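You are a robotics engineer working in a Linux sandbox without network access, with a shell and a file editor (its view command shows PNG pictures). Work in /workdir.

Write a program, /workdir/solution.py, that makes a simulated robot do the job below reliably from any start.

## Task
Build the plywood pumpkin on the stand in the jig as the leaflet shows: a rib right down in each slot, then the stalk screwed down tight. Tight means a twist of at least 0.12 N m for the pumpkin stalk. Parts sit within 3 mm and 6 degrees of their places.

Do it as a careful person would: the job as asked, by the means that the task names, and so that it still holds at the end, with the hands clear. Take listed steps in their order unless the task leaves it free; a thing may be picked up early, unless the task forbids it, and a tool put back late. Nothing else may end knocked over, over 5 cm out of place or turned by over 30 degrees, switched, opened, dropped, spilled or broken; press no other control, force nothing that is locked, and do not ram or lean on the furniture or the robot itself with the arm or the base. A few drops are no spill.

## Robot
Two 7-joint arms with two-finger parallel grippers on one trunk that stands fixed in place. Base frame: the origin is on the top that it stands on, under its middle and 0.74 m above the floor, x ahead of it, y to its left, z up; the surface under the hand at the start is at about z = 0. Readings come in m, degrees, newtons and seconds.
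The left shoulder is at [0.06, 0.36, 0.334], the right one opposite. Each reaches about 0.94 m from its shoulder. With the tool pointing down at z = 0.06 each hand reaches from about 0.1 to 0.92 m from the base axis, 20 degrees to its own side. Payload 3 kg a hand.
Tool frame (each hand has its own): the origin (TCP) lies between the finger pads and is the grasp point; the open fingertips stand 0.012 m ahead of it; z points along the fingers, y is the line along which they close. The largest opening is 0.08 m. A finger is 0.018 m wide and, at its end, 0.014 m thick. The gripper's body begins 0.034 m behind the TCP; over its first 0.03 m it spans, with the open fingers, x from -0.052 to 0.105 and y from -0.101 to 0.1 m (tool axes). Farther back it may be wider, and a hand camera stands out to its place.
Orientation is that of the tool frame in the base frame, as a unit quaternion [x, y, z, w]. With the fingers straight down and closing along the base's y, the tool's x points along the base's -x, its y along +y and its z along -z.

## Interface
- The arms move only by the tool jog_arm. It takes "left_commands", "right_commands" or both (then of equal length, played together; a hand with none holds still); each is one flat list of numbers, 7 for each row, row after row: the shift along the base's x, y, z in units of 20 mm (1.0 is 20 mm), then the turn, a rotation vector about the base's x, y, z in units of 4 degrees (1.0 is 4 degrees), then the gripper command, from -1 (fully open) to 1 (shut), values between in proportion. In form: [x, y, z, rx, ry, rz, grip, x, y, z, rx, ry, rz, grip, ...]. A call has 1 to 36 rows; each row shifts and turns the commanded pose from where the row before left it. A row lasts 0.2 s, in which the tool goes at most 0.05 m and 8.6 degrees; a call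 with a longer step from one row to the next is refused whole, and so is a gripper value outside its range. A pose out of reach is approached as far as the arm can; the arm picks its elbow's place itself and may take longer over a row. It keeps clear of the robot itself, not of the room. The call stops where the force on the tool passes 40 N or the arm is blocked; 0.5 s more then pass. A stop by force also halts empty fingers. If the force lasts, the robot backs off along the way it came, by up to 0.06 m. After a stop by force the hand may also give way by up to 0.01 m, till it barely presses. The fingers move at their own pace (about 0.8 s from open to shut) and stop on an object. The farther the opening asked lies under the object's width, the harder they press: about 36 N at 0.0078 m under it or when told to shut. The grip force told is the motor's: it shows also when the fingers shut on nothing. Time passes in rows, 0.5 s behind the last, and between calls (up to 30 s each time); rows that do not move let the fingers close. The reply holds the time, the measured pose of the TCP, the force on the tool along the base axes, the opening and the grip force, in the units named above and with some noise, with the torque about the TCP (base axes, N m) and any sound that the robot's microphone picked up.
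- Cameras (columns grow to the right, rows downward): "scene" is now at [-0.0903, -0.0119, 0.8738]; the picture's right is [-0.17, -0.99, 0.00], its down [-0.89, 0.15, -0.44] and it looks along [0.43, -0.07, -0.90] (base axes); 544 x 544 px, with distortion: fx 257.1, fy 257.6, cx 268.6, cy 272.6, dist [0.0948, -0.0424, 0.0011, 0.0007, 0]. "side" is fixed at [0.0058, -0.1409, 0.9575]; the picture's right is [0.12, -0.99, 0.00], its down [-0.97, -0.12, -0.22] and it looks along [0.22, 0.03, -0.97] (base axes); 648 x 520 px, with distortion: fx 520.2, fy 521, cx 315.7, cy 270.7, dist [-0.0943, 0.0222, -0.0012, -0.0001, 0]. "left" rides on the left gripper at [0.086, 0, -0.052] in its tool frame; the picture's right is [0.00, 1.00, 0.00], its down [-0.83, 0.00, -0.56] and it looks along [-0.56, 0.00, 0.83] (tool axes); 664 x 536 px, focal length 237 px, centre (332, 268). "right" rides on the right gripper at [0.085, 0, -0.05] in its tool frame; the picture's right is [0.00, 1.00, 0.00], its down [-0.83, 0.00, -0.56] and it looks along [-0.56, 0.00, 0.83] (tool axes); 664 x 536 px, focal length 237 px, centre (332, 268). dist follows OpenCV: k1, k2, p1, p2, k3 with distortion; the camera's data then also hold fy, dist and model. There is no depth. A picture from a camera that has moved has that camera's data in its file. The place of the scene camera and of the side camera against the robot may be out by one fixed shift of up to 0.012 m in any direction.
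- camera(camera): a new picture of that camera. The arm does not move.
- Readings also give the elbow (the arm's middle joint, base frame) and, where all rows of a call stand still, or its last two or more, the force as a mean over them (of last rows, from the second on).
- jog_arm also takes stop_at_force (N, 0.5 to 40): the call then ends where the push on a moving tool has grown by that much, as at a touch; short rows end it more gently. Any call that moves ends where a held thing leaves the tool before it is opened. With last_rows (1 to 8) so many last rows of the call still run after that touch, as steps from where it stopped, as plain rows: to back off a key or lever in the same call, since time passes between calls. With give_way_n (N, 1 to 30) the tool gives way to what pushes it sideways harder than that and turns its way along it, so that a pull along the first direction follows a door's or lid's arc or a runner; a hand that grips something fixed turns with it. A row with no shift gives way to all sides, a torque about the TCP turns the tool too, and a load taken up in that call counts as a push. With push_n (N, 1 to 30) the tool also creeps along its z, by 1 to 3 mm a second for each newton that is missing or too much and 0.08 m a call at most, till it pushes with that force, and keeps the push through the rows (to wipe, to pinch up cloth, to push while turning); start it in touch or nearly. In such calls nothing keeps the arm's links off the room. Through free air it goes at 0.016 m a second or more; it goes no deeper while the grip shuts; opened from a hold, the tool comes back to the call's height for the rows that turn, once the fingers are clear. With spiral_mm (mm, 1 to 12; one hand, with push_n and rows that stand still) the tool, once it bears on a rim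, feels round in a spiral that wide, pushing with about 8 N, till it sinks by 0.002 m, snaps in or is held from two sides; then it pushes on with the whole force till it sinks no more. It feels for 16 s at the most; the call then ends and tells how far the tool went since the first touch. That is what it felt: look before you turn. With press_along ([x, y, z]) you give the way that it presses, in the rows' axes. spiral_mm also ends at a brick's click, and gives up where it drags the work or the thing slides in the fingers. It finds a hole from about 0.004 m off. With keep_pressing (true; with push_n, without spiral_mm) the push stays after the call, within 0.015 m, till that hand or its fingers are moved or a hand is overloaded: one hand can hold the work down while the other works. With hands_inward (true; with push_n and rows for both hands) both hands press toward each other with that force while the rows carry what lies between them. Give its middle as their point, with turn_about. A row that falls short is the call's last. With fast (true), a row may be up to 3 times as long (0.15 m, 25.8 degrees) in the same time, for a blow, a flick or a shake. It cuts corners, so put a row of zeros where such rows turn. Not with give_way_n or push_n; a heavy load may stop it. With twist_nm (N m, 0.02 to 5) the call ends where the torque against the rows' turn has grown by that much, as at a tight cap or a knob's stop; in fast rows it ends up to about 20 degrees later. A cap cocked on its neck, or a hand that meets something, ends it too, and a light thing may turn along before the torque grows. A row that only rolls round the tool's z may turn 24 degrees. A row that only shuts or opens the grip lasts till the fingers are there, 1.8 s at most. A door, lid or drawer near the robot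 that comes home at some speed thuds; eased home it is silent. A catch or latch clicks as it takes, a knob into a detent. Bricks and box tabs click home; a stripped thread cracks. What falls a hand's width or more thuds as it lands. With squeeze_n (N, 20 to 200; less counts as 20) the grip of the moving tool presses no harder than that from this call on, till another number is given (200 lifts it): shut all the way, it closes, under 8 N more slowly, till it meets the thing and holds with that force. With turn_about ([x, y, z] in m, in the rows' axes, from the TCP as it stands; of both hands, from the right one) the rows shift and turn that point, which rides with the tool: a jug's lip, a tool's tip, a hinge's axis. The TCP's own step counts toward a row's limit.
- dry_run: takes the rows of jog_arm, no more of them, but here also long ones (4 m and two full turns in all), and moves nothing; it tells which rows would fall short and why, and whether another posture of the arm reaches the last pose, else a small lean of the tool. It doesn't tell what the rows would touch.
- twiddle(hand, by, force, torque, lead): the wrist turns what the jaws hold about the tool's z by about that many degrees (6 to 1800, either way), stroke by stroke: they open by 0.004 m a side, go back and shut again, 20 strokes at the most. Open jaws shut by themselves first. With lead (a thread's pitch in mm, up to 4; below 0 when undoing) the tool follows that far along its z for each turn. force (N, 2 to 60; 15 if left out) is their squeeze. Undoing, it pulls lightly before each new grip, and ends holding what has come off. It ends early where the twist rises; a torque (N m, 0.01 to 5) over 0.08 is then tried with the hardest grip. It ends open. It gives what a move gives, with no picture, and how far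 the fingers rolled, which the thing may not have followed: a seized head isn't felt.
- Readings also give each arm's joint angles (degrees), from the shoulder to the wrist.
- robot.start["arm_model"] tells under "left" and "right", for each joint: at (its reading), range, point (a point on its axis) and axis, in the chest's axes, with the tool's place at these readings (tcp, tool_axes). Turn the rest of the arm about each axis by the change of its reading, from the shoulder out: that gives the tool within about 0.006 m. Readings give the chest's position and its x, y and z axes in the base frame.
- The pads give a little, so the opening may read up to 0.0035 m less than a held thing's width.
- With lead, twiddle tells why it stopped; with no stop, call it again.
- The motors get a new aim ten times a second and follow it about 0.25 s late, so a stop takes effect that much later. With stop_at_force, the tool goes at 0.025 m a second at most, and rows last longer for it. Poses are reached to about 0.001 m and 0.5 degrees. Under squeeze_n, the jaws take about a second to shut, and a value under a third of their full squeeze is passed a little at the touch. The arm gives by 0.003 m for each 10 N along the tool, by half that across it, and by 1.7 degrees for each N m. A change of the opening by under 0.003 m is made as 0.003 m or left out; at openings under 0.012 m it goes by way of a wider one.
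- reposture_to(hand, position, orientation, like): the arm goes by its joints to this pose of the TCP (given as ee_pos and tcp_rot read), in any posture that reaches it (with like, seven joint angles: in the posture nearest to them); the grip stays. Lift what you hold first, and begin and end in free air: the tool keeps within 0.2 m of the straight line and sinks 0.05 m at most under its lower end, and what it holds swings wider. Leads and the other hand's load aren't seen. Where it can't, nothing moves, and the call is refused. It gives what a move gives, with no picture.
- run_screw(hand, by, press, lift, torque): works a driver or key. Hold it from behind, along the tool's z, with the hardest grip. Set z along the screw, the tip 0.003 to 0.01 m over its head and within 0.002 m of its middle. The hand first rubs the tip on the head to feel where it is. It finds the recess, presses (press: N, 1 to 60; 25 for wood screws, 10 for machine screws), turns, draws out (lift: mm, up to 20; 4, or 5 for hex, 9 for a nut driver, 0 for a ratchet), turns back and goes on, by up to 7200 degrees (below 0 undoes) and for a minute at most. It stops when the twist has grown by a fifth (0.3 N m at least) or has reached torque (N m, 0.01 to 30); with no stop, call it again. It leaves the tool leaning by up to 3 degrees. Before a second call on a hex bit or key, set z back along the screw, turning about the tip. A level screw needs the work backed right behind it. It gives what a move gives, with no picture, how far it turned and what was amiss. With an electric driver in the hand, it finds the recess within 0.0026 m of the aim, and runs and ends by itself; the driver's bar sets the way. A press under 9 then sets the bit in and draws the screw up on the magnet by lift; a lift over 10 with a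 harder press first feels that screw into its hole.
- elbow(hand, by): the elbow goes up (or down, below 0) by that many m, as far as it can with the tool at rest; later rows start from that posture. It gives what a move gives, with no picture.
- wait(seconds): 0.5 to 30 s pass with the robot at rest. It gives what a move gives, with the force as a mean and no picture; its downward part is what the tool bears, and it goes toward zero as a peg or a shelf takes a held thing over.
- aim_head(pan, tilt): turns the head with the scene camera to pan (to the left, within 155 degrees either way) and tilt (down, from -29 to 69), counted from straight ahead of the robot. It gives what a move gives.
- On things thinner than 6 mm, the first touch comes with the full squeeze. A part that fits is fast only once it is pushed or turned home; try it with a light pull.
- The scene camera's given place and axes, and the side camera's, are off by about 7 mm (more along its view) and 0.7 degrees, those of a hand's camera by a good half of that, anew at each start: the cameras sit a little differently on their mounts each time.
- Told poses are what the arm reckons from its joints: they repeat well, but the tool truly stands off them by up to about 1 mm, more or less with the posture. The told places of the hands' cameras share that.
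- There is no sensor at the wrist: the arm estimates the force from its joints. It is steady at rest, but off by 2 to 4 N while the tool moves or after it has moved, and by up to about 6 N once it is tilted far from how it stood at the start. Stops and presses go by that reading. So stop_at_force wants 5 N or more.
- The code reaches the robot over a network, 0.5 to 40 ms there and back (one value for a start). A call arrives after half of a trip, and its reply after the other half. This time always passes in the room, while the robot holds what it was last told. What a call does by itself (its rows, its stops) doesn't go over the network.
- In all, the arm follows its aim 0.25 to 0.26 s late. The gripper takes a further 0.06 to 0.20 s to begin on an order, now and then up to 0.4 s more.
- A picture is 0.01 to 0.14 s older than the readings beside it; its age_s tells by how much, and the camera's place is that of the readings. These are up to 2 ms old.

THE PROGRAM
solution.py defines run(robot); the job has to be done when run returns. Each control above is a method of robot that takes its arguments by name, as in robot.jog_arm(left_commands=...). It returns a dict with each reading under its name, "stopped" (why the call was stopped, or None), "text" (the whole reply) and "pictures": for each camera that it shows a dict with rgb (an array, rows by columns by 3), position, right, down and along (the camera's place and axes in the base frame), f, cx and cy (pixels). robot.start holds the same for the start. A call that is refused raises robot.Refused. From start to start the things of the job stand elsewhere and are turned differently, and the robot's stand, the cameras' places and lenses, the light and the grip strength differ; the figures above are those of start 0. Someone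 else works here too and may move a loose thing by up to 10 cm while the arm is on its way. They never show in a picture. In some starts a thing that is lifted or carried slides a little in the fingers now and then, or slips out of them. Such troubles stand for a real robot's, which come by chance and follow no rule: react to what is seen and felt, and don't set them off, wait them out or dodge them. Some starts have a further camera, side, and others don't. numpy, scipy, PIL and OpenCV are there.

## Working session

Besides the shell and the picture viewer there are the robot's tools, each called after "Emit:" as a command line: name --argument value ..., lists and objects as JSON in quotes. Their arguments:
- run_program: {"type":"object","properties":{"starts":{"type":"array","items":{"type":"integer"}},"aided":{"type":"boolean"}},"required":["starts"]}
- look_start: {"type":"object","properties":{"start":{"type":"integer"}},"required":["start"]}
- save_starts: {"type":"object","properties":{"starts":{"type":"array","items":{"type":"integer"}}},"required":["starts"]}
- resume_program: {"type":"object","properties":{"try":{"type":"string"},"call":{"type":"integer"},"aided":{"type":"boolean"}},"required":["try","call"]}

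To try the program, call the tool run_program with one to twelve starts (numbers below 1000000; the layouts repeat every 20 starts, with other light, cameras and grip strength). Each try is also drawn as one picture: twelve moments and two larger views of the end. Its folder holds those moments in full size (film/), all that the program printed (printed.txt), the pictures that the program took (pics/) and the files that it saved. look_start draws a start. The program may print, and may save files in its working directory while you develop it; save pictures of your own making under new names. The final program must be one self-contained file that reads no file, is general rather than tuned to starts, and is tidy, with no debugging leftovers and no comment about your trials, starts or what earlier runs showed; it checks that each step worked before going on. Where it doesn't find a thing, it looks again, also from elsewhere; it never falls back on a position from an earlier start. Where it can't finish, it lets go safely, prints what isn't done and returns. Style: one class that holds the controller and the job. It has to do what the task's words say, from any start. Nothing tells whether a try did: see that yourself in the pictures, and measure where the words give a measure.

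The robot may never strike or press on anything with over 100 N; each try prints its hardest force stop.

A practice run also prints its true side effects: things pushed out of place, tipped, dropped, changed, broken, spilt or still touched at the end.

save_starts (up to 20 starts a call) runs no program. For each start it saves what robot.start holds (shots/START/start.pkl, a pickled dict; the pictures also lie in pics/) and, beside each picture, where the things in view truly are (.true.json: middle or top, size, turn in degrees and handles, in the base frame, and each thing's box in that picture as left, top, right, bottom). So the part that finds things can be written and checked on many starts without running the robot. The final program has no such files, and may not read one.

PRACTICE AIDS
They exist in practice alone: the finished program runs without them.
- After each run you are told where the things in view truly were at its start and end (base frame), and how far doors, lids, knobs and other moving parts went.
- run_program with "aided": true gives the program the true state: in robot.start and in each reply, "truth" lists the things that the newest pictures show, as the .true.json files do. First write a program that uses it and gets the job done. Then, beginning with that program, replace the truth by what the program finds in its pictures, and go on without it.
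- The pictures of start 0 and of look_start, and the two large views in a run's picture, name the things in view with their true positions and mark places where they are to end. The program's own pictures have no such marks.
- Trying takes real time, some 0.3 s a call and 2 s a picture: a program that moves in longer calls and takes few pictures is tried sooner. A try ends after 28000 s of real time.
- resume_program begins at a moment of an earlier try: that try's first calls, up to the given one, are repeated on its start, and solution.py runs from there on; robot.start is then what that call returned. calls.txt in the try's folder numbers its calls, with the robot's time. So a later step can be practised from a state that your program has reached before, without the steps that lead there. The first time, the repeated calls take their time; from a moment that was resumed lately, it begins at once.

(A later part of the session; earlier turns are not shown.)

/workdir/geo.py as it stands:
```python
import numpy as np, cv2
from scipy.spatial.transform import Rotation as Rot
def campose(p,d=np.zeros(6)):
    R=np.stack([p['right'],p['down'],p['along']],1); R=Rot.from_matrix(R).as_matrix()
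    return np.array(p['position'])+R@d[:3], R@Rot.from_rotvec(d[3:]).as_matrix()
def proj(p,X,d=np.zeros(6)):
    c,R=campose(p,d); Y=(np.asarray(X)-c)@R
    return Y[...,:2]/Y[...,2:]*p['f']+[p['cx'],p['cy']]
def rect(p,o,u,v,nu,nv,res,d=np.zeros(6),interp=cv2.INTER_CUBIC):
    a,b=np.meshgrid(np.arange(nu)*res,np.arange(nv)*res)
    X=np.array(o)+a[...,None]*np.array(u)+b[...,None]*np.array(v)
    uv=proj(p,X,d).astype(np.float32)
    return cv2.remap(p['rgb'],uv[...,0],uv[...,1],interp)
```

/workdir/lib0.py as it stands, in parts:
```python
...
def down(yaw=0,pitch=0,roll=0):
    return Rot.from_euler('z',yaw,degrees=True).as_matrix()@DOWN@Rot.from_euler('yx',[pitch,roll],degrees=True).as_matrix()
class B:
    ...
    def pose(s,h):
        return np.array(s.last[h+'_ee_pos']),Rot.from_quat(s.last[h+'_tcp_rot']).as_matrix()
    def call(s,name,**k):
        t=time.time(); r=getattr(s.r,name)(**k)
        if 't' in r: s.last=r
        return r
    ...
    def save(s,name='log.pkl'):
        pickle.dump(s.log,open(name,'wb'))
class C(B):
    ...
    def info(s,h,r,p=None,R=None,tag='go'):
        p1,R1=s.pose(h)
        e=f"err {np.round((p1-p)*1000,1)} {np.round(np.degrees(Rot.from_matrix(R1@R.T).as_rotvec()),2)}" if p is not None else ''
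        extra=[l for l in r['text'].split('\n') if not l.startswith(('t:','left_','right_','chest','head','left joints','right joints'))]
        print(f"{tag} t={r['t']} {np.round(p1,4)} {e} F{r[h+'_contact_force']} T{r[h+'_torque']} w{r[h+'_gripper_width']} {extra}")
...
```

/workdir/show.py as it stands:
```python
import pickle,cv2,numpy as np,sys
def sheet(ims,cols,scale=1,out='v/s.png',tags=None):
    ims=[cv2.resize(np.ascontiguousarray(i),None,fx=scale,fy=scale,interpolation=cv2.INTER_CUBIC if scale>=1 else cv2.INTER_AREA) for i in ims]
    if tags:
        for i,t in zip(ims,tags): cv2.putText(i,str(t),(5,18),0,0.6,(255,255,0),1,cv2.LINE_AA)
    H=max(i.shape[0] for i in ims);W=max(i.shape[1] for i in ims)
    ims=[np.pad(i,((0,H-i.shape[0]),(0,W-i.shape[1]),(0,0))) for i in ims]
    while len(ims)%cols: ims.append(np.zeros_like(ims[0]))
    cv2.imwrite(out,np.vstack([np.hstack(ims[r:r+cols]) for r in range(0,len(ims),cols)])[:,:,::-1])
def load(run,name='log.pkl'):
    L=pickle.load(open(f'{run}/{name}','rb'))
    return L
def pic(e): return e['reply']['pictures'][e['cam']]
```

```bash
cd /workdir; R=$(ls -d runs/* | tail -1); grep -E 'RESULT' $R/printed.txt | cut -c1-200; sed -n '/DRY/,$p' $R/printed.txt | cut -c1-420
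```

```text
   RESULT 0 0 0 [ 0.1  0.1 -0.2] [-0.1, 1.1, 0.2] [([0.365, -0.084, 0.067], 90.0, 0)]
   RESULT 0.5 0 0 [ 0.3 -0.1 -0.1] [0.3, -0.1, 0.8] [([0.366, -0.084, 0.067], 90.0, 0)]
   RESULT 1 0 0 [ 0.5  0.  -0.3] [0.9, -0.1, 0.2] [([0.366, -0.084, 0.067], 90.0, 0)]
   RESULT 1.5 0 0 [ 0.9 -0.7 12.2] [-0.3, -0.4, 0.2] [([0.367, -0.085, 0.08], 90.0, 0)]
   RESULT -0.5 0 0 [-0.4  0.  -0.3] [0.1, 0.9, 0.7] [([0.365, -0.084, 0.067], 90.0, 0)]
   RESULT -1 0 0 [-0.7 -0.4 11.5] [0.7, 0.8, -0.1] [([0.365, -0.084, 0.079], 90.0, 0)]
   RESULT -1.5 0 0 [-1.1  0.2 -0.2] [0.8, 1.5, 0.7] [([0.365, -0.084, 0.067], 90.0, 0)]
   RESULT 0 1 0 [ 0.1  1.  -0.2] [-0.4, -0.3, 0.5] [([0.365, -0.083, 0.067], 90.0, 0)]
   RESULT 0 2 0 [-0.3  1.9 11.9] [1.0, -0.9, -0.9] [([0.365, -0.082, 0.08], 90.0, 0)]
   RESULT 0 -1 0 [-0.4 -0.1 11. ] [0.2, 0.8, 1.2] [([0.365, -0.084, 0.079], 90.0, 0)]
   RESULT 0 -2 0 [-0.5 -2.  12.1] [-0.2, 1.3, 0.4] [([0.365, -0.086, 0.08], 90.0, 0)]
   RESULT 0 0 0.6 [-0.2 -0.8 11.3] [0.8, -0.3, 1.4] [([0.365, -0.085, 0.079], 90.0, 0)]
   RESULT 0 0 1.2 [ 0.   0.  12.2] [-0.8, 0.5, 0.3] [([0.364, -0.084, 0.08], 90.0, 1)]
   RESULT 0 0 -0.6 [-0.2  0.  -0.3] [0.1, 0.0, 1.2] [([0.366, -0.084, 0.067], 90.0, 0)]
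   RESULT 0 0 -1.2 [-0.1 -1.2 12.1] [-0.7, 1.7, 1.0] [([0.366, -0.085, 0.08], 90.0, 1)]
DRY -198 left hand would fall short: row 1, 2 (row 1: the arm would meet the other arm; short by 0.01 m and 6.0 degrees; no clear posture reaches the last pose from here)
DRY -183 left hand would fall short: row 2 (row 2: the arm would meet the robot's body; short by 0.09 m and 0.0 degrees; no clear posture reaches the last pose from here; it does with the tool turned by [-30.0, 2.0, 0.0] degrees about the base axes)
DRY -168 left hand would fall short: row 2 (row 2: the arm would meet the robot's body; short by 0.019 m and 0.0 degrees; no clear posture reaches the last pose from here; it does with the tool turned by [-15.0, -3.0, 0.0] degrees about the base axes)
DRY -153 left hand would fall short: row 2 (row 2: the arm would meet the robot's body; short by 0.078 m and 0.0 degrees; no clear posture reaches the last pose from here; it does with the tool turned by [-13.0, -7.0, 0.0] degrees about the base axes)
DRY -138 every row is in reach
DRY -123 left hand would fall short: row 2 (row 2: the arm would meet the robot's body; short by 0.078 m and 0.0 degrees; no clear posture reaches the last pose from here; it does with the tool turned by [8.0, 13.0, 0.0] degrees about the base axes)
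DRY -108 left hand would fall short: row 1 (row 1: the arm would meet the other arm; short by 0.003 m and 1.0 degrees; another posture of the arm reaches the last pose)
DRY -93 left hand would fall short: row 1, 2 (row 1: the arm would meet the other arm; short by 0.016 m and 7.0 degrees; no clear posture reaches the last pose from here; it does with the tool turned by [-11.0, -10.0, 0.0] degrees about the base axes)
DRY -78 left hand would fall short: row 1, 2 (row 1: the arm would meet the other arm; short by 0.027 m and 15.0 degrees; no clear posture reaches the last pose from here; it does with the tool turned by [-25.0, 16.0, 0.0] degrees about the base axes)
DRY -63 left hand would fall short: row 1, 2 (row 1: the arm would meet the other arm; short by 0.035 m and 24.0 degrees; no clear posture reaches the last pose from here)
DRY -48 left hand would fall short: row 1, 2 (row 1: the arm would meet the other arm; short by 0.041 m and 35.0 degrees; no clear posture reaches the last pose from here)
{'stopped': None, 'text': 'left hand would fall short: row 1, 2 (row 1: the arm would meet the other arm; short by 0.041 m and 35.0 degrees; no clear posture reaches the last pose from here)', 'left hand would fall short': 'row 1, 2 (row 1: the arm would meet the other arm; short by 0.041 m and 35.0 degrees; no clear posture reaches the last pose from here)', 'pictures': {}}
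go t=99.9 [ 0.1699 -0.2471  0.1208] err [-0.1 -0.1  0.8] [-0.11 -0.04  0.31] F[-1.5, 1.5, -0.1] T[-0.13, -0.23, 0.02] w0.048 []
go t=100.9 [ 0.1697 -0.2476  0.0695] err [-0.3 -0.6 -0.5] [ 0.    0.   -0.16] F[0.6, 0.4, 1.6] T[0.04, -0.08, 0.01] w0.048 []
go t=103.3 [ 0.1707 -0.2471  0.0277] err [ 0.7 -0.1 -0.3] [ 0.    0.   -0.16] F[-0.2, 0.6, -0.9] T[-0.13, -0.01, 0.1] w0.048 []
go t=104.4 [ 0.1709 -0.2471  0.0276] err [ 0.2  0.  -0.1] [0. 0. 0.] F[0.0, 0.6, -0.6] T[-0.11, -0.01, 0.1] w0.0236 []
go t=105.8 [ 0.1896 -0.2261  0.1804] err [-0.4  0.9  0.4] [ 0.    0.   -0.16] F[0.8, 1.2, -0.4] T[-0.12, 0.0, -0.01] w0.0236 []
go t=107.4 [ 0.3663 -0.1361  0.1797] err [ 1.3 -1.1 -0.3] [0.11 0.04 0.31] F[-0.4, 0.2, -1.2] T[-0.03, -0.01, 0.06] w0.0236 []
go t=108.3 [ 0.3647 -0.1343  0.1618] err [-0.3  0.7 -0.2] [ 0.11  0.04 -0.16] F[-0.6, 0.5, -0.1] T[-0.14, -0.15, 0.02] w0.0236 []
go t=110.5 [ 0.3641 -0.1351  0.1545] err [-0.9 -0.1 14.5] [ 0.11  0.04 -0.16] F[0.7, 0.7, 1.0] T[-0.14, 0.05, 0.01] w0.0236 ["stopped in row 8 (left hand): the force on the tool changed by as much as was asked; the commanded pose now lies on the row's line, as far along as the tool got"]
[{'name': 'pumpkin stalk', 'centre': [0.363, -0.136, 0.148], 'size': [0.05, 0.05, 0.042], 'yaw': -78.0, 'tilt': 0, 'foot_top_z': [0.127, 0.169]}]
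TW t=132.2 [ 0.3652 -0.1354  0.1513]  F[-1.7, 0.8, -0.1] T[-0.1, -0.15, -0.05] w0.0 ['fingers rolled: 140.0', 'strokes: 2', 'stopped: the grip shut on nothing']
{'stopped': 'the grip shut on nothing', 't': 132.2, 'chest position': [0.0002, 0.0, 0.3341], 'chest axes': [[1.0, 0.0, 0.0], [0.0, 1.0, 0.0], [0.0, 0.0, 1.0]], 'head pan, tilt': [-9.6, 64.1], 'fingers rolled': 140.0, 'strokes': 2, 'pictures': {}}
[{'name': 'pumpkin stalk', 'centre': [0.321, -0.18, 0.04], 'size': [0.05, 0.05, 0.042], 'yaw': 126.0, 'tilt': 109, 'foot_top_z': [0.006, 0.074]}]
TW t=134.2 [ 0.3652 -0.1354  0.1513]  F[-1.5, 0.9, -0.2] T[-0.11, -0.12, -0.02] w0.0 ['fingers rolled: 0.0', 'strokes: 0', 'stopped: the jaws are shut, and hold nothing']
{'stopped': 'the jaws are shut, and hold nothing', 't': 134.2, 'chest position': [0.0002, 0.0, 0.3341], 'chest axes': [[1.0, 0.0, 0.0], [0.0, 1.0, 0.0], [0.0, 0.0, 1.0]], 'head pan, tilt': [-9.6, 64.1], 'fingers rolled': 0.0, 'strokes': 0, 'pictures': {}}
[{'name': 'pumpkin stalk', 'centre': [0.321, -0.18, 0.04], 'size': [0.05, 0.05, 0.042], 'yaw': 126.0, 'tilt': 109, 'foot_top_z': [0.006, 0.074]}]
TW t=136.3 [ 0.3652 -0.1354  0.1513]  F[-1.7, 0.7, -0.2] T[-0.1, -0.13, -0.05] w0.0 ['fingers rolled: 0.0', 'strokes: 0', 'stopped: the jaws are shut, and hold nothing']
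{'stopped': 'the jaws are shut, and hold nothing', 't': 136.3, 'chest position': [0.0002, 0.0, 0.3341], 'chest axes': [[1.0, 0.0, 0.0], [0.0, 1.0, 0.0], [0.0, 0.0, 1.0]], 'head pan, tilt': [-9.6, 64.1], 'fingers rolled': 0.0, 'strokes': 0, 'pictures': {}}
[{'name': 'pumpkin stalk', 'centre': [0.321, -0.18, 0.04], 'size': [0.05, 0.05, 0.042], 'yaw': 126.0, 'tilt': 109, 'foot_top_z': [0.006, 0.074]}]
```

```bash
cd /workdir
cat > ex5.py <<'E'
def run(robot):
    b=C(robot); h='left'
    def go(*a,**k):
        b.cmd[h]=b.pose(h); return b.go(h,*a,**k)
    def snap(tag):
        r=b.snap(h,tag); b.log[-1]['state']={k:v for k,v in b.last.items() if k not in('pictures','text')}; b.T=r['truth']; return r
    def things(name,r=None): return [t for t in (r or b.log[-1]['reply'])['truth'] if name in t['name']]
    def near(name,p,r=None):
        t=things(name,r); 
        return min(t,key=lambda t:np.linalg.norm(np.array(t['centre'])-p)) if t else None
    def inhand(name,tag):
        p,R=b.pose(h); t=near(name,p,b.last)
        if t: print('   INHAND',tag,np.round((np.array(t['centre'])-p)@R*1000,1),t['centre'],t['yaw'],t['tilt'],t['foot_top_z'])
    def lean(yaw,tilt): return down(yaw,tilt)
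    try:
        p,_=b.pose(h); pr,_=b.pose('right')
        go([p[0],p[1],0.37],down(0))
        b.go('right',[pr[0],pr[1],0.45]); b.go('right',[0.32,-0.39,0.56])
        go([0.30,-0.05,0.36],down(-90)); snap('over')
        S=np.array(things('stand')[0]['centre']); S[2]=0
        ribs=[np.array(t['centre']) for t in things('rib')]
        for yaw,back,z in((-150,0.02,0.2),(-90,0.02,0.2),(-30,0.02,0.2),(10,0.04,0.2)):
            a=np.radians(yaw)
            go(S+[-back*np.cos(a),-back*np.sin(a),z],down(yaw)); snap('cal')
        for side,dx,az in((-1,-.065,-150),(-1,0,-90),(-1,.065,-30),(1,.065,30),(1,0,90),(1,-.065,150)):
            print('== RIB',az)
            g=S+[dx,side*(0.135+0.049),0.112]
            tilt=-10 if np.hypot(g[0]-0.06,g[1]-0.36)>0.78 else 0
            R=down(-90,tilt)
            go([g[0],g[1],0.17],R,grip=0.4); snap('pre')
            go(g+[0,0,0.03],R)
            go(g,R,step=0.01,stop_at_force=8)
            go(grip=1); inhand('rib','grasp'); 
            go(g+[0,0,0.03],R,step=0.01); snap('lift'); inhand('rib','lift')
            a=np.radians(az); t=S+[0.049*np.cos(a),0.049*np.sin(a),0.112]
            R=down(-90+az-90*side,tilt)
            go(t+[0,0,0.03],R,step=0.025,astep=6); inhand('rib','carried')
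            if b.last['left_gripper_width']<0.004: 
                snap('lost'); print('LOST',things('rib')); b.snap('side','lost'); go(b.pose(h)[0]+[0,0,0.08],grip=0.4); snap('lost'); continue
            go(t+[0,0,0.018],R); snap('hover'); inhand('rib','hover')
            p,_=b.pose(h)
            go(t+[0,0,-0.004],R,step=0.002,stop_at_force=5)
            if b.pose(h)[0][2]>0.116:
                snap('stuck'); go(rows=1,push_n=10,spiral_mm=3)
            inhand('rib','in')
            go(grip=0.4); go(t+[0,0,0.058],R,step=0.02); snap('after')
        go([S[0]-0.1,S[1]-0.02,0.24],down(-110),grip=-0.2); snap('stalkfind')
        if not things('stalk'): go([0.2,-0.1,0.3],down(-110)); snap('stalkfind')
        st=things('stalk')[0]; c=np.array(st['centre']); print(st)
        p0,R0=b.pose(h); ok=[]
        for tilt in (0,-20,20,35):
          for yaw in range(-200,-19,20):
            R=down(yaw,tilt); w=np.degrees(Rot.from_matrix(R@R0.T).as_rotvec())
            g=np.array([c[0],c[1],0.028]); pre=g-R[:,2]*0.13
            rows=[*((pre-p0)/0.02),*(w/4),-0.2,*((g-pre)/0.02),0,0,0,-0.2]
            r=robot.dry_run(left_commands=[float(x) for x in rows])
            if 'every row' in r['text']: ok.append((tilt,yaw))
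        print('DRY',ok)
        best=np.degrees(np.arctan2(-0.36-c[1],0.06-c[0]))
        ok0=[y for t,y in ok if t==0]
        if not ok0: return
        yaw=min(ok0,key=lambda y:abs(y-best)); R=down(yaw)
        go([c[0],c[1],0.158],R); snap('stalkpre')
        go([c[0],c[1],0.08],R); snap('stalkpre'); c=np.array(things('stalk')[0]['centre'])
        go([c[0],c[1],0.028],R,step=0.01,stop_at_force=8)
        go(grip=1); inhand('stalk','grasp')
        go([c[0],c[1],0.06],R); snap('stalkheld'); inhand('stalk','lift')
        go([c[0],c[1],0.18],R); R=down(-150)
        go(S+[0.03*np.cos(np.radians(-150)),0.03*np.sin(np.radians(-150)),0.20],R); snap('stalkover'); inhand('stalk','over')
        if b.last['left_gripper_width']<0.004: print('LOST',things('stalk')); b.snap('side','lost'); return
        go(S+[0,0,0.165],R); snap('stalkhover'); inhand('stalk','over')
        e=np.array(things('stand')[0]['centre'])-things('stalk')[0]['centre']; e[2]=0
        p=b.pose(h)[0]+e
        go(p,R)
        go([p[0],p[1],0.14],R,step=0.0015,stop_at_force=5); snap('stalkon'); inhand('stalk','on'); print(things('stand'))
        go(rows=1,push_n=8,spiral_mm=3); inhand('stalk','spiral')
        for k in range(3):
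            r=b.call('jog_arm',left_commands=[0,0,0,0,0,-3,1]*3+[0,0,0,0,0,-0.5,1]*0,push_n=5); b.info(h,r,tag='TURN'); inhand('stalk','turn')
        for k in range(3):
            r=b.call('twiddle',hand=h,by=1800,force=15,torque=0.2,lead=1.0); b.info(h,r,tag='TW'); inhand('stalk','tw')
            if r['stopped']: break
        go(grip=-0.5); go(b.pose(h)[0]+[0,0,0.06]); snap('end'); inhand('stalk','end')
    finally:
        b.save()
E
cat lib0.py ex5.py > solution.py
```

```text
(no output)
```

Emit:
run_program --starts '[1,19,10]' --aided true

```text
start 1: the program ran to its end; ended at 292 s after 163 calls; force stops 0; side effects: none; picture: runs/006_start1/film.png
truly, at the start (base frame, m): pumpkin rib middle [0.3, 0.051, 0.067], turned 90.0 degrees; pumpkin rib middle [0.365, 0.051, 0.067], turned 90.0 degrees; pumpkin rib middle [0.43, 0.051, 0.067], turned 90.0 degrees; pumpkin rib middle [0.3, -0.321, 0.067], turned -90.0 degrees; pumpkin rib middle [0.365, -0.321, 0.067], turned -90.0 degrees; pumpkin rib middle [0.43, -0.321, 0.067], turned -90.0 degrees; pumpkin stalk middle [0.187, -0.118, 0.021], turned -105.0 degrees; pumpkin leaflet middle [0.615, -0.135, 0.133], turned -90.0 degrees; bow-tie wedge middle [0.395, 0.2, 0.007], turned -20.0 degrees; slotted oak stand middle [0.365, -0.135, 0.064], turned -90.0 degrees; bow-tie wedge middle [0.325, 0.2, 0.007], turned -120.0 degrees; grooved frame rail middle [0.36, 0.27, 0.011], turned 0.0 degrees; grooved frame rail middle [0.36, 0.34, 0.011], turned 0.0 degrees
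truly, at the end (base frame, m): pumpkin rib middle [0.321, -0.11, 0.067], turned 151.0 degrees; pumpkin rib middle [0.364, -0.085, 0.067], turned 91.0 degrees; pumpkin rib middle [0.408, -0.109, 0.067], turned 31.0 degrees; pumpkin rib middle [0.322, -0.161, 0.067], turned -149.0 degrees; pumpkin rib middle [0.365, -0.185, 0.067], turned -90.0 degrees; pumpkin rib middle [0.502, -0.284, 0.038], turned -115.0 degrees; pumpkin stalk middle [0.365, -0.135, 0.139], turned -133.0 degrees; slotted oak stand middle [0.365, -0.135, 0.064], turned -89.0 degrees; pumpkin leaflet middle [0.615, -0.135, 0.133], turned -90.0 degrees; bow-tie wedge middle [0.395, 0.2, 0.007], turned -20.0 degrees; bow-tie wedge middle [0.325, 0.2, 0.007], turned -120.0 degrees; grooved frame rail middle [0.36, 0.27, 0.011], turned 0.0 degrees
rr [-0.5  0.2  0.4] [0.   0.   0.13] F[-0.6, 2.1, -1.4] T[-0.16, 0.04, 0.03] w0.0227 []
go t=120.1 [ 0.3647 -0.1362  0.155 ] err [-0.1 -0.4 15. ] [0.   0.   0.13] F[-1.8, 0.0, 0.3] T[0.14, -0.08, -0.09] w0.0227 ["stopped in row 9 (left hand): the force on the tool changed by as much as was asked; the commanded pose now lies on the row's line, as far along as the tool got"]
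   INHAND on [ 0.4 -0.   7. ] [0.365, -0.136, 0.148] -135.0 0 [0.127, 0.169]
[{'name': 'slotted oak stand', 'centre': [0.365, -0.135, 0.064], 'size': [0.132, 0.132, 0.127], 'yaw': -90.0, 'tilt': 0, 'foot_top_z': [0.0, 0.127]}]
go t=133.9 [ 0.3612 -0.1351  0.1531] err [-3.5  1.1 -1.9] [-0.12 -0.86 -0.58] F[0.3, 0.9, -0.3] T[0.11, 0.0, -0.03] w0.0227 ['the left tool went since the first touch: [-0.0036, 0.0008, -0.0016]', 'stopped in row 1 (left hand): it sank and bears again, or is held from two sides; the commanded pose is now the measured one']
   INHAND spiral [0.7 0.2 7.1] [0.362, -0.135, 0.146] -135.0 1 [0.125, 0.168]
TURN t=135.0 [ 0.3627 -0.1352  0.1523]  F[2.4, 1.5, 7.0] T[0.32, 0.17, -0.11] w0.0227 []
   INHAND turn [ 0.2 -0.3  7.3] [0.363, -0.135, 0.145] -172.0 0 [0.124, 0.167]
TURN t=136.2 [ 0.3633 -0.1351  0.1519]  F[3.2, 3.1, 4.3] T[-0.04, 0.06, 0.02] w0.0227 []
   INHAND turn [ 0.4 -0.6  6.9] [0.364, -0.135, 0.145] 153.0 0 [0.124, 0.166]
TURN t=137.4 [ 0.3631 -0.1349  0.152 ]  F[3.7, 0.2, 5.0] T[0.27, -0.01, -0.02] w0.0227 []
   INHAND turn [0.  0.1 7. ] [0.363, -0.135, 0.145] 117.0 0 [0.124, 0.166]
TW t=197.6 [ 0.365  -0.1343  0.1492]  F[-0.4, 0.8, -1.2] T[-0.04, 0.17, -0.04] w0.0358 ['fingers rolled: 920.0', 'strokes: 6']
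   INHAND tw [ 0.7 -0.2  7.2] [0.365, -0.135, 0.142] -84.0 0 [0.121, 0.163]
TW t=268.0 [ 0.3646 -0.1348  0.1471]  F[-1.4, 1.8, -1.0] T[-0.14, -0.15, -0.09] w0.0358 ['fingers rolled: 1080.0', 'strokes: 7']
   INHAND tw [ 0.2 -0.4  8.1] [0.365, -0.135, 0.139] -85.0 0 [0.118, 0.16]
TW t=290.0 [ 0.3646 -0.135   0.1461]  F[-0.7, 1.0, -0.9] T[0.11, 0.08, -0.24] w0.0358 ['fingers rolled: 32.0', 'strokes: 2', 'stopped: the twist at the wrist rose to the torque asked for']
   INHAND tw [-0.1  0.4  7.1] [0.365, -0.135, 0.139] -133.0 0 [0.118, 0.16]
go t=291.1 [ 0.3646 -0.135   0.1461] err [0. 0. 0.] [0. 0. 0.] F[-0.7, 1.1, -0.9] T[0.11, 0.09, -0.23] w0.0598 []
go t=292.1 [ 0.3644 -0.1348  0.2063] err [-0.2  0.2  0.2] [-0.08 -0.08 -0.  ] F[-0.3, 0.9, -0.4] T[-0.13, -0.02, -0.11] w0.0598 []
   INHAND end [-0.6  0.6 67.3] [0.365, -0.135, 0.139] -133.0 0 [0.118, 0.16]

start 19: the program ran to its end; ended at 112 s after 143 calls; force stops 0; side effects: none; picture: runs/006_start19/film.png
truly, at the start (base frame, m): pumpkin rib middle [0.3, 0.001, 0.067], turned 90.0 degrees; pumpkin rib middle [0.365, 0.001, 0.067], turned 90.0 degrees; pumpkin rib middle [0.43, 0.001, 0.067], turned 90.0 degrees; pumpkin rib middle [0.3, -0.371, 0.067], turned -90.0 degrees; pumpkin rib middle [0.365, -0.371, 0.067], turned -90.0 degrees; pumpkin rib middle [0.43, -0.371, 0.067], turned -90.0 degrees; pumpkin stalk middle [0.136, -0.257, 0.021], turned 167.0 degrees; pumpkin leaflet middle [0.585, -0.246, 0.133], turned -82.0 degrees; bow-tie wedge middle [0.395, 0.15, 0.007], turned -20.0 degrees; slotted oak stand middle [0.365, -0.185, 0.064], turned -90.0 degrees; bow-tie wedge middle [0.325, 0.15, 0.007], turned -120.0 degrees; grooved frame rail middle [0.36, 0.22, 0.011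], turned 0.0 degrees; grooved frame rail middle [0.36, 0.29, 0.011], turned 0.0 degrees
truly, at the end (base frame, m): pumpkin rib middle [0.322, -0.16, 0.067], turned 150.0 degrees; pumpkin rib middle [0.366, -0.135, 0.067], turned 90.0 degrees; pumpkin rib middle [0.409, -0.16, 0.067], turned 30.0 degrees; pumpkin rib middle [0.322, -0.211, 0.067], turned -150.0 degrees; pumpkin rib middle [0.366, -0.236, 0.067], turned -90.0 degrees; pumpkin rib middle [0.409, -0.21, 0.067], turned -30.0 degrees; pumpkin stalk middle [0.136, -0.257, 0.021], turned 167.0 degrees; slotted oak stand middle [0.366, -0.185, 0.064], turned -90.0 degrees; pumpkin leaflet middle [0.585, -0.246, 0.133], turned -82.0 degrees; bow-tie wedge middle [0.325, 0.15, 0.007], turned -120.0 degrees; bow-tie wedge middle [0.395, 0.15, 0.007], turned -20.0 degrees
] err [ 0.2  0.7 -0.6] [0.16 0.   0.08] F[0.4, -0.7, -0.7] T[-0.12, -0.04, -0.17] w0.0239 []
== RIB 150
go t=93.9 [ 0.2997 -0.0006  0.1706] err [-0.3  0.4  0.6] [-0.65 -0.    0.16] F[0.3, -1.0, 0.9] T[0.03, 0.03, -0.05] w0.0239 []
go t=94.7 [ 0.3002 -0.0017  0.1425] err [ 0.2 -0.7  0.5] [ 0.24  0.08 -0.4 ] F[-0.8, -1.3, 1.7] T[-0.03, -0.01, -0.06] w0.0239 []
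go t=96.4 [ 0.2995 -0.0009  0.1115] err [-0.5  0.1 -0.5] [0.32 0.16 0.16] F[1.0, -1.4, 1.0] T[0.03, 0.02, -0.05] w0.0239 []
go t=97.3 [ 0.2996 -0.0009  0.1116] err [0.1 0.  0.1] [-0.08 -0.08 -0.  ] F[1.1, -1.4, 1.2] T[0.03, 0.01, -0.05] w0.008 []
   INHAND grasp [ 1.7  0.5 44.6] [0.3, 0.001, 0.067] 90.0 0 [0.009, 0.125]
go t=98.6 [ 0.2997 -0.0008  0.1426] err [-0.3  0.2  0.6] [-0.32 -0.16  0.16] F[1.0, -1.3, 0.0] T[0.0, 0.03, 0.0] w0.008 []
   INHAND lift [ 1.1  0.2 44.6] [0.3, 0.0, 0.098] 90.0 1 [0.04, 0.156]
go t=101.2 [ 0.3226 -0.1607  0.1409] err [ 0.  -0.2 -1.1] [ 0.19 -0.17 -0.38] F[0.4, -0.8, 1.1] T[0.03, 0.03, -0.02] w0.008 []
   INHAND carried [ 0.9  0.1 44.9] [0.322, -0.16, 0.096] 150.0 0 [0.038, 0.154]
go t=101.9 [ 0.3227 -0.1606  0.1303] err [ 0.1 -0.1  0.3] [-0.32  0.56 -0.02] F[0.4, -1.9, 1.0] T[0.0, 0.09, 0.02] w0.008 []
   INHAND hover [ 1.5  0.1 44.3] [0.321, -0.16, 0.086] 150.0 0 [0.028, 0.144]
go t=103.7 [ 0.3227 -0.1606  0.1229] err [ 0.1 -0.1 14.9] [-0.22  0.06 -0.02] F[1.3, -1.3, 1.2] T[0.03, 0.19, 0.09] w0.008 ["stopped in row 6 (left hand): the force on the tool changed by as much as was asked; the commanded pose now lies on the row's line, as far along as the tool got"]
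go t=106.5 [ 0.3236 -0.1611  0.1115] err [  0.9  -0.5 -11.4] [0.25 0.05 0.11] F[0.7, -0.8, 2.1] T[-0.05, -0.07, -0.02] w0.008 ['the left tool went since the first touch: [0.001, -0.0003, -0.0113]', 'stopped in row 1 (left hand): it sank and bears again, or is held from two sides; the commanded pose is now the measured one']
   INHAND in [ 1.8  0.2 44.5] [0.322, -0.16, 0.067] 150.0 0 [0.009, 0.125]
go t=107.4 [ 0.3236 -0.161   0.1114] err [ 0.   0.1 -0.1] [0. 0. 0.] F[0.7, -1.1, 1.3] T[-0.05, -0.05, -0.02] w0.0239 []
go t=108.5 [ 0.323  -0.1601  0.1698] err [ 0.4  0.4 -0.2] [0.03 0.11 0.09] F[0.0, -2.2, 0.4] T[0.08, -0.16, -0.02] w0.0239 []
go t=111.2 [ 0.2642 -0.2059  0.2405] err [-0.8 -0.9  0.5] [ 0.03  0.16 -0.11] F[1.3, -1.1, -0.4] T[0.07, 0.15, 0.07] w0.0479 []
{'name': 'pumpkin stalk', 'centre': [0.136, -0.257, 0.021], 'size': [0.05, 0.05, 0.042], 'yaw': 167.0, 'tilt': 0, 'foot_top_z': [0.0, 0.042]}
DRY []

start 10: the program ran to its end; ended at 313 s after 167 calls; force stops 0; side effects: none; picture: runs/006_start10/film.png
truly, at the start (base frame, m): pumpkin rib middle [0.3, 0.051, 0.067], turned 90.0 degrees; pumpkin rib middle [0.365, 0.051, 0.067], turned 90.0 degrees; pumpkin rib middle [0.43, 0.051, 0.067], turned 90.0 degrees; pumpkin rib middle [0.3, -0.321, 0.067], turned -90.0 degrees; pumpkin rib middle [0.365, -0.321, 0.067], turned -90.0 degrees; pumpkin rib middle [0.43, -0.321, 0.067], turned -90.0 degrees; pumpkin stalk middle [0.239, -0.207, 0.021], turned 163.0 degrees; pumpkin leaflet middle [0.598, -0.212, 0.133], turned -97.0 degrees; slotted oak stand middle [0.365, -0.135, 0.064], turned -90.0 degrees; bow-tie wedge middle [0.395, 0.2, 0.007], turned -20.0 degrees
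truly, at the end (base frame, m): pumpkin rib middle [0.321, -0.109, 0.067], turned 150.0 degrees; pumpkin rib middle [0.365, -0.085, 0.067], turned 89.0 degrees; pumpkin rib middle [0.408, -0.11, 0.067], turned 30.0 degrees; pumpkin rib middle [0.321, -0.16, 0.067], turned -150.0 degrees; pumpkin rib middle [0.365, -0.185, 0.067], turned -90.0 degrees; pumpkin rib middle [0.408, -0.16, 0.067], turned -30.0 degrees; pumpkin stalk middle [0.365, -0.135, 0.139], turned 153.0 degrees; slotted oak stand middle [0.365, -0.135, 0.064], turned -90.0 degrees; pumpkin leaflet middle [0.598, -0.212, 0.133], turned -97.0 degrees; bow-tie wedge middle [0.395, 0.2, 0.007], turned -20.0 degrees; bow-tie wedge middle [0.325, 0.2, 0.007], turned -120.0 degrees; grooved frame rail middle [0.36, 0.27, 0.011], turned 0.0 degrees
4] err [0.  0.4 0.2] [ 0.14 -0.08  0.02] F[-0.5, -0.3, -1.2] T[-0.09, -0.12, -0.06] w0.0234 []
go t=137.8 [ 0.3657 -0.1344  0.1517] err [-0.2  0.  11.7] [ 0.17 -0.19  0.02] F[-0.5, 0.8, -1.7] T[-0.06, -0.17, 0.08] w0.0234 ["stopped in row 11 (left hand): the force on the tool changed by as much as was asked; the commanded pose now lies on the row's line, as far along as the tool got"]
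   INHAND on [-0.9  0.2  6.7] [0.365, -0.135, 0.145] 154.0 0 [0.124, 0.166]
[{'name': 'slotted oak stand', 'centre': [0.365, -0.135, 0.064], 'size': [0.132, 0.132, 0.127], 'yaw': -89.0, 'tilt': 0, 'foot_top_z': [0.0, 0.127]}]
go t=150.1 [ 0.3655 -0.1336  0.1517] err [-0.2  0.8  0. ] [-0.28  0.16 -0.11] F[1.1, -0.5, -2.2] T[-0.18, -0.12, 0.07] w0.0234 ['the left tool went since the first touch: [0.0, 0.0007, 0.0]', 'stopped in row 1 (left hand): it sank and bears again, or is held from two sides; the commanded pose is now the measured one']
   INHAND spiral [-0.6  0.1  6.7] [0.365, -0.134, 0.145] 154.0 0 [0.124, 0.166]
TURN t=151.2 [ 0.3654 -0.1349  0.1517]  F[3.2, -2.9, 5.4] T[0.32, 0.08, 0.05] w0.0234 []
   INHAND turn [-1.4  0.2  6.7] [0.364, -0.135, 0.145] 118.0 0 [0.124, 0.166]
TURN t=152.3 [ 0.3651 -0.1352  0.1517]  F[1.0, -2.0, 5.4] T[-0.01, 0.0, -0.06] w0.0234 []
   INHAND turn [-1.6 -0.2  6.7] [0.364, -0.134, 0.145] 82.0 0 [0.124, 0.166]
TURN t=153.4 [ 0.3647 -0.1353  0.1512]  F[-1.8, -4.3, 4.2] T[0.02, -0.37, 0.01] w0.0234 []
   INHAND turn [-1.4  0.4  6.2] [0.364, -0.134, 0.145] 46.0 0 [0.124, 0.166]
TW t=215.2 [ 0.3644 -0.1347  0.1488]  F[-0.5, -0.5, 0.4] T[-0.07, -0.11, 0.02] w0.0374 ['fingers rolled: 920.0', 'strokes: 6']
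   INHAND tw [ 0.2 -0.7  6.8] [0.365, -0.135, 0.142] -153.0 0 [0.121, 0.163]
TW t=276.8 [ 0.3647 -0.1354  0.1465]  F[-0.7, -1.6, -2.1] T[0.08, -0.18, -0.06] w0.0374 ['fingers rolled: 900.0', 'strokes: 6']
   INHAND tw [-0.4 -0.2  6.5] [0.365, -0.135, 0.14] 28.0 0 [0.119, 0.161]
TW t=311.3 [ 0.3645 -0.1351  0.1458]  F[-0.1, 0.0, -1.2] T[-0.07, -0.04, -0.09] w0.0372 ['fingers rolled: 235.0', 'strokes: 4', 'stopped: the twist at the wrist rose to the torque asked for']
   INHAND tw [0.2 0.4 6.8] [0.365, -0.135, 0.139] 153.0 0 [0.118, 0.16]
go t=312.2 [ 0.3645 -0.1351  0.1458] err [0. 0. 0.] [0. 0. 0.] F[-0.1, -0.1, -1.2] T[-0.06, -0.04, -0.09] w0.0603 []
go t=313.1 [ 0.3646 -0.1353  0.2061] err [ 0.1 -0.2  0.3] [0. 0. 0.] F[-2.2, 0.6, -1.1] T[-0.11, -0.29, 0.03] w0.0603 []
   INHAND end [-0.  -0.  67.1] [0.365, -0.135, 0.139] 153.0 0 [0.118, 0.16]
```

```bash
cd /workdir; for s in 1 19 10; do echo "--- $s"; grep -E 'LOST|DRY|since the first|heard|left the|out of reach' runs/006_start$s/printed.txt | sed -e 's/err.*w0\./w0./' | cut -c1-250; done; sed -n '/== RIB -30/,/== RIB 30/p' runs/006_start1/printed.txt | cut -c1-330;  grep -h INHAND runs/006_start1/printed.txt | awk '{print $2,$3,$4,$5,$6}' | tr '\n' ';' | cut -c1-1500
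```

```text
--- 1
go t=55.9 [ 0.408  -0.1613  0.142 ] w0.0 ['stopped in row 11 (left hand): the held thing left the tool; the commanded pose is now the measured one']
LOST [{'name': 'pumpkin rib', 'centre': [0.3, 0.051, 0.067], 'size': [0.076, 0.008, 0.116], 'yaw': 90.0, 'tilt': 0, 'foot_top_z': [0.009, 0.125]}, {'name': 'pumpkin rib', 'centre': [0.365, 0.051, 0.067], 'size': [0.076, 0.008, 0.116], 'yaw': 90.0, 't
DRY [(0, -200), (0, -180), (0, -160), (0, -140), (0, -120), (0, -100), (0, -80), (0, -60), (0, -40), (0, -20), (-20, -200), (-20, -180), (-20, -160), (-20, -140), (-20, -120), (-20, -100), (-20, -80), (-20, -60), (-20, -40), (-20, -20), (20, -200), (
go t=133.9 [ 0.3612 -0.1351  0.1531] w0.0227 ['the left tool went since the first touch: [-0.0036, 0.0008, -0.0016]', 'stopped in row 1 (left hand): it sank and bears again, or is held from two sides; the commanded pose is now the measured one']
--- 19
go t=46.1 [ 0.366  -0.2364  0.1119] w0.008 ['the left tool went since the first touch: [0.0009, -0.0017, -0.0109]', 'stopped in row 1 (left hand): it sank and bears again, or is held from two sides; the commanded pose is now the measured one']
go t=106.5 [ 0.3236 -0.1611  0.1115] w0.008 ['the left tool went since the first touch: [0.001, -0.0003, -0.0113]', 'stopped in row 1 (left hand): it sank and bears again, or is held from two sides; the commanded pose is now the measured one']
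DRY []
--- 10
go t=119.4 [ 0.3203 -0.1083  0.111 ] w0.0081 ['the left tool went since the first touch: [-0.003, 0.0026, -0.0002]']
DRY [(0, -200), (0, -180), (0, -160), (0, -140), (0, -120), (0, -100), (0, -80), (0, -60), (0, -40), (0, -20), (-20, -200), (-20, -180), (-20, -160), (-20, -140), (-20, -120), (-20, -100), (-20, -80), (-20, -60), (-20, -40), (-20, -20), (20, -200), (
go t=150.1 [ 0.3655 -0.1336  0.1517] w0.0234 ['the left tool went since the first touch: [0.0, 0.0007, 0.0]', 'stopped in row 1 (left hand): it sank and bears again, or is held from two sides; the commanded pose is now the measured one']
== RIB -30
go t=48.3 [ 0.4309 -0.3184  0.1705] err [0.9 0.6 0.5] [-0.    0.32 -0.  ] F[1.4, 0.8, -0.3] T[-0.08, 0.31, -0.14] w0.024 []
go t=49.0 [ 0.4287 -0.3198  0.1418] err [-1.3 -0.8 -0.2] [ 0.08 -0.57 -0.  ] F[1.4, 1.5, 0.6] T[-0.06, 0.11, -0.06] w0.024 []
go t=50.8 [ 0.4299 -0.3184  0.1116] err [-0.1  0.6 -0.4] [-0.24  0.08 -0.  ] F[-0.2, 3.2, -0.3] T[-0.23, -0.06, 0.18] w0.024 []
go t=51.9 [ 0.4301 -0.3183  0.1117] err [0.2 0.1 0.1] [0. 0. 0.] F[0.1, 3.2, -0.1] T[-0.24, -0.05, 0.18] w0.008 []
   INHAND grasp [-2.5 -0.  44.7] [0.43, -0.321, 0.067] -90.0 0 [0.009, 0.125]
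go t=53.3 [ 0.43   -0.3191  0.1428] err [ 0.  -0.1  0.8] [-0.24  0.08 -0.  ] F[0.0, 2.8, -1.2] T[-0.35, 0.02, -0.23] w0.007 []
   INHAND lift [-5.6  0.1 66.8] [0.43, -0.325, 0.076] -90.0 14 [0.011, 0.142]
go t=55.9 [ 0.408  -0.1613  0.142 ] err [ 0.6 -1.8 -0. ] [-0.33  0.09 -0.49] F[0.5, 0.7, -0.3] T[0.05, 0.16, -0.15] w0.0 ['stopped in row 11 (left hand): the held thing left the tool; the commanded pose is now the measured one']
   INHAND carried [ 24.6 -42.7  75.2] [0.365, -0.186, 0.067] -90.0 0 [0.009, 0.125]
LOST [{'name': 'pumpkin rib', 'centre': [0.3, 0.051, 0.067], 'size': [0.076, 0.008, 0.116], 'yaw': 90.0, 'tilt': 0, 'foot_top_z': [0.009, 0.125]}, {'name': 'pumpkin rib', 'centre': [0.365, 0.051, 0.067], 'size': [0.076, 0.008, 0.116], 'yaw': 90.0, 'tilt': 0, 'foot_top_z': [0.009, 0.125]}, {'name': 'pumpkin rib', 'centre': [0.43,
go t=56.9 [ 0.4082 -0.161   0.2223] err [0.2 0.3 0.3] [ 0.11 -0.03  0.  ] F[-0.5, 1.2, -0.5] T[-0.17, -0.02, -0.07] w0.024 []
== RIB 30
grasp [-1.9 -0.5 45. ];lift [-2.2 -0.6 44.8] [0.3,;carried [-1.8 -0.2 44.6] [0.32,;hover [-1.8 0.4 44.9] [0.321,;in [-1.5 0.5 44.7] [0.322,;grasp [-2.3 -0.5 44.1] [0.364,;lift [-2.6 0.5 43.8] [0.365,;carried [-1.6 -0. 44. ];hover [-2.7 0.2 43.5] [0.365,;in [-2.2 0. 44. ];grasp [-2.5 -0. 44.7] [0.43,;lift [-5.6 0.1 66.8] [0.43,;carried [ 24.6 -42.7 75.2];grasp [ 1.8 -0.3 44.7];lift [ 1. 0.7 45.;carried [ 1.5 -0.2 44.;hover [ 1.4 0.1 44.5];in [ 1.6 0.3 44.6];grasp [ 2.8 -0.3 46.3];lift [ 2.9 0.2 46.;carried [ 3.2 0.4 46.;hover [ 2.1 -0.5 45.8];in [ 2.6 0.3 46.2];grasp [ 1.9 0.1 45.2];lift [ 1.1 0.6 44.8];carried [ 1.9 0.1 44.2];hover [ 1.9 0. 45.2];in [ 1.4 -0.1 45.;grasp [1. 0.4 7.2] [0.188,;lift [0.6 0.1 7. ];over [0.2 0.4 7.4] [0.34,;over [ 0.6 -0.6 6.6];on [ 0.4 -0. 7.;spiral [0.7 0.2 7.1] [0.362,;turn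 [ 0.2 -0.3 7.3];turn [ 0.4 -0.6 6.9];turn [0. 0.1 7. ];tw [ 0.7 -0.2 7.2];tw [ 0.2 -0.4 8.1];tw [-0.1 0.4 7.1] [0.365,;end [-0.6 0.6 67.3] [0.365,;
```

```bash
cd /workdir; python3 -c "
from show import *
L=load('runs/006_start1')
print([(i,e['tag']) for i,e in enumerate(L)])
k=[i for i,e in enumerate(L) if e['tag']=='lost'][0]
S=[L[k-5],L[k-4],L[k-2],L[k-1],L[k+1],L[k+2]]
for e in L[k:k+3]:
    print([t for t in e['reply']['truth'] if 'rib' in t['name'] and t['tilt']>1])
S+=[e for e in L if e['tag'] in('stalkheld','stalkover','stalkhover')]
sheet([pic(e)['rgb'][::-1,::-1] if e['cam']=='left' else pic(e)['rgb'] for e in S],3,0.9,'v/s.png',[e['tag'] for e in S])
"
```

```text
[(0, 'over'), (1, 'cal'), (2, 'cal'), (3, 'cal'), (4, 'cal'), (5, 'pre'), (6, 'lift'), (7, 'hover'), (8, 'after'), (9, 'pre'), (10, 'lift'), (11, 'hover'), (12, 'after'), (13, 'pre'), (14, 'lift'), (15, 'lost'), (16, 'lost'), (17, 'lost'), (18, 'pre'), (19, 'lift'), (20, 'hover'), (21, 'after'), (22, 'pre'), (23, 'lift'), (24, 'hover'), (25, 'after'), (26, 'pre'), (27, 'lift'), (28, 'hover'), (29, 'after'), (30, 'stalkfind'), (31, 'stalkpre'), (32, 'stalkpre'), (33, 'stalkheld'), (34, 'stalkover'), (35, 'stalkhover'), (36, 'stalkon'), (37, 'end')]
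[{'name': 'pumpkin rib', 'centre': [0.502, -0.286, 0.038], 'size': [0.076, 0.008, 0.116], 'yaw': -115.0, 'tilt': 89, 'foot_top_z': [-0.001, 0.076]}]
[{'name': 'pumpkin rib', 'centre': [0.5, -0.29, 0.039], 'size': [0.076, 0.008, 0.116], 'yaw': 61.0, 'tilt': 97, 'foot_top_z': [-0.006, 0.083]}]
[{'name': 'pumpkin rib', 'centre': [0.503, -0.283, 0.037], 'size': [0.076, 0.008, 0.116], 'yaw': -114.0, 'tilt': 85, 'foot_top_z': [-0.005, 0.08]}]
```

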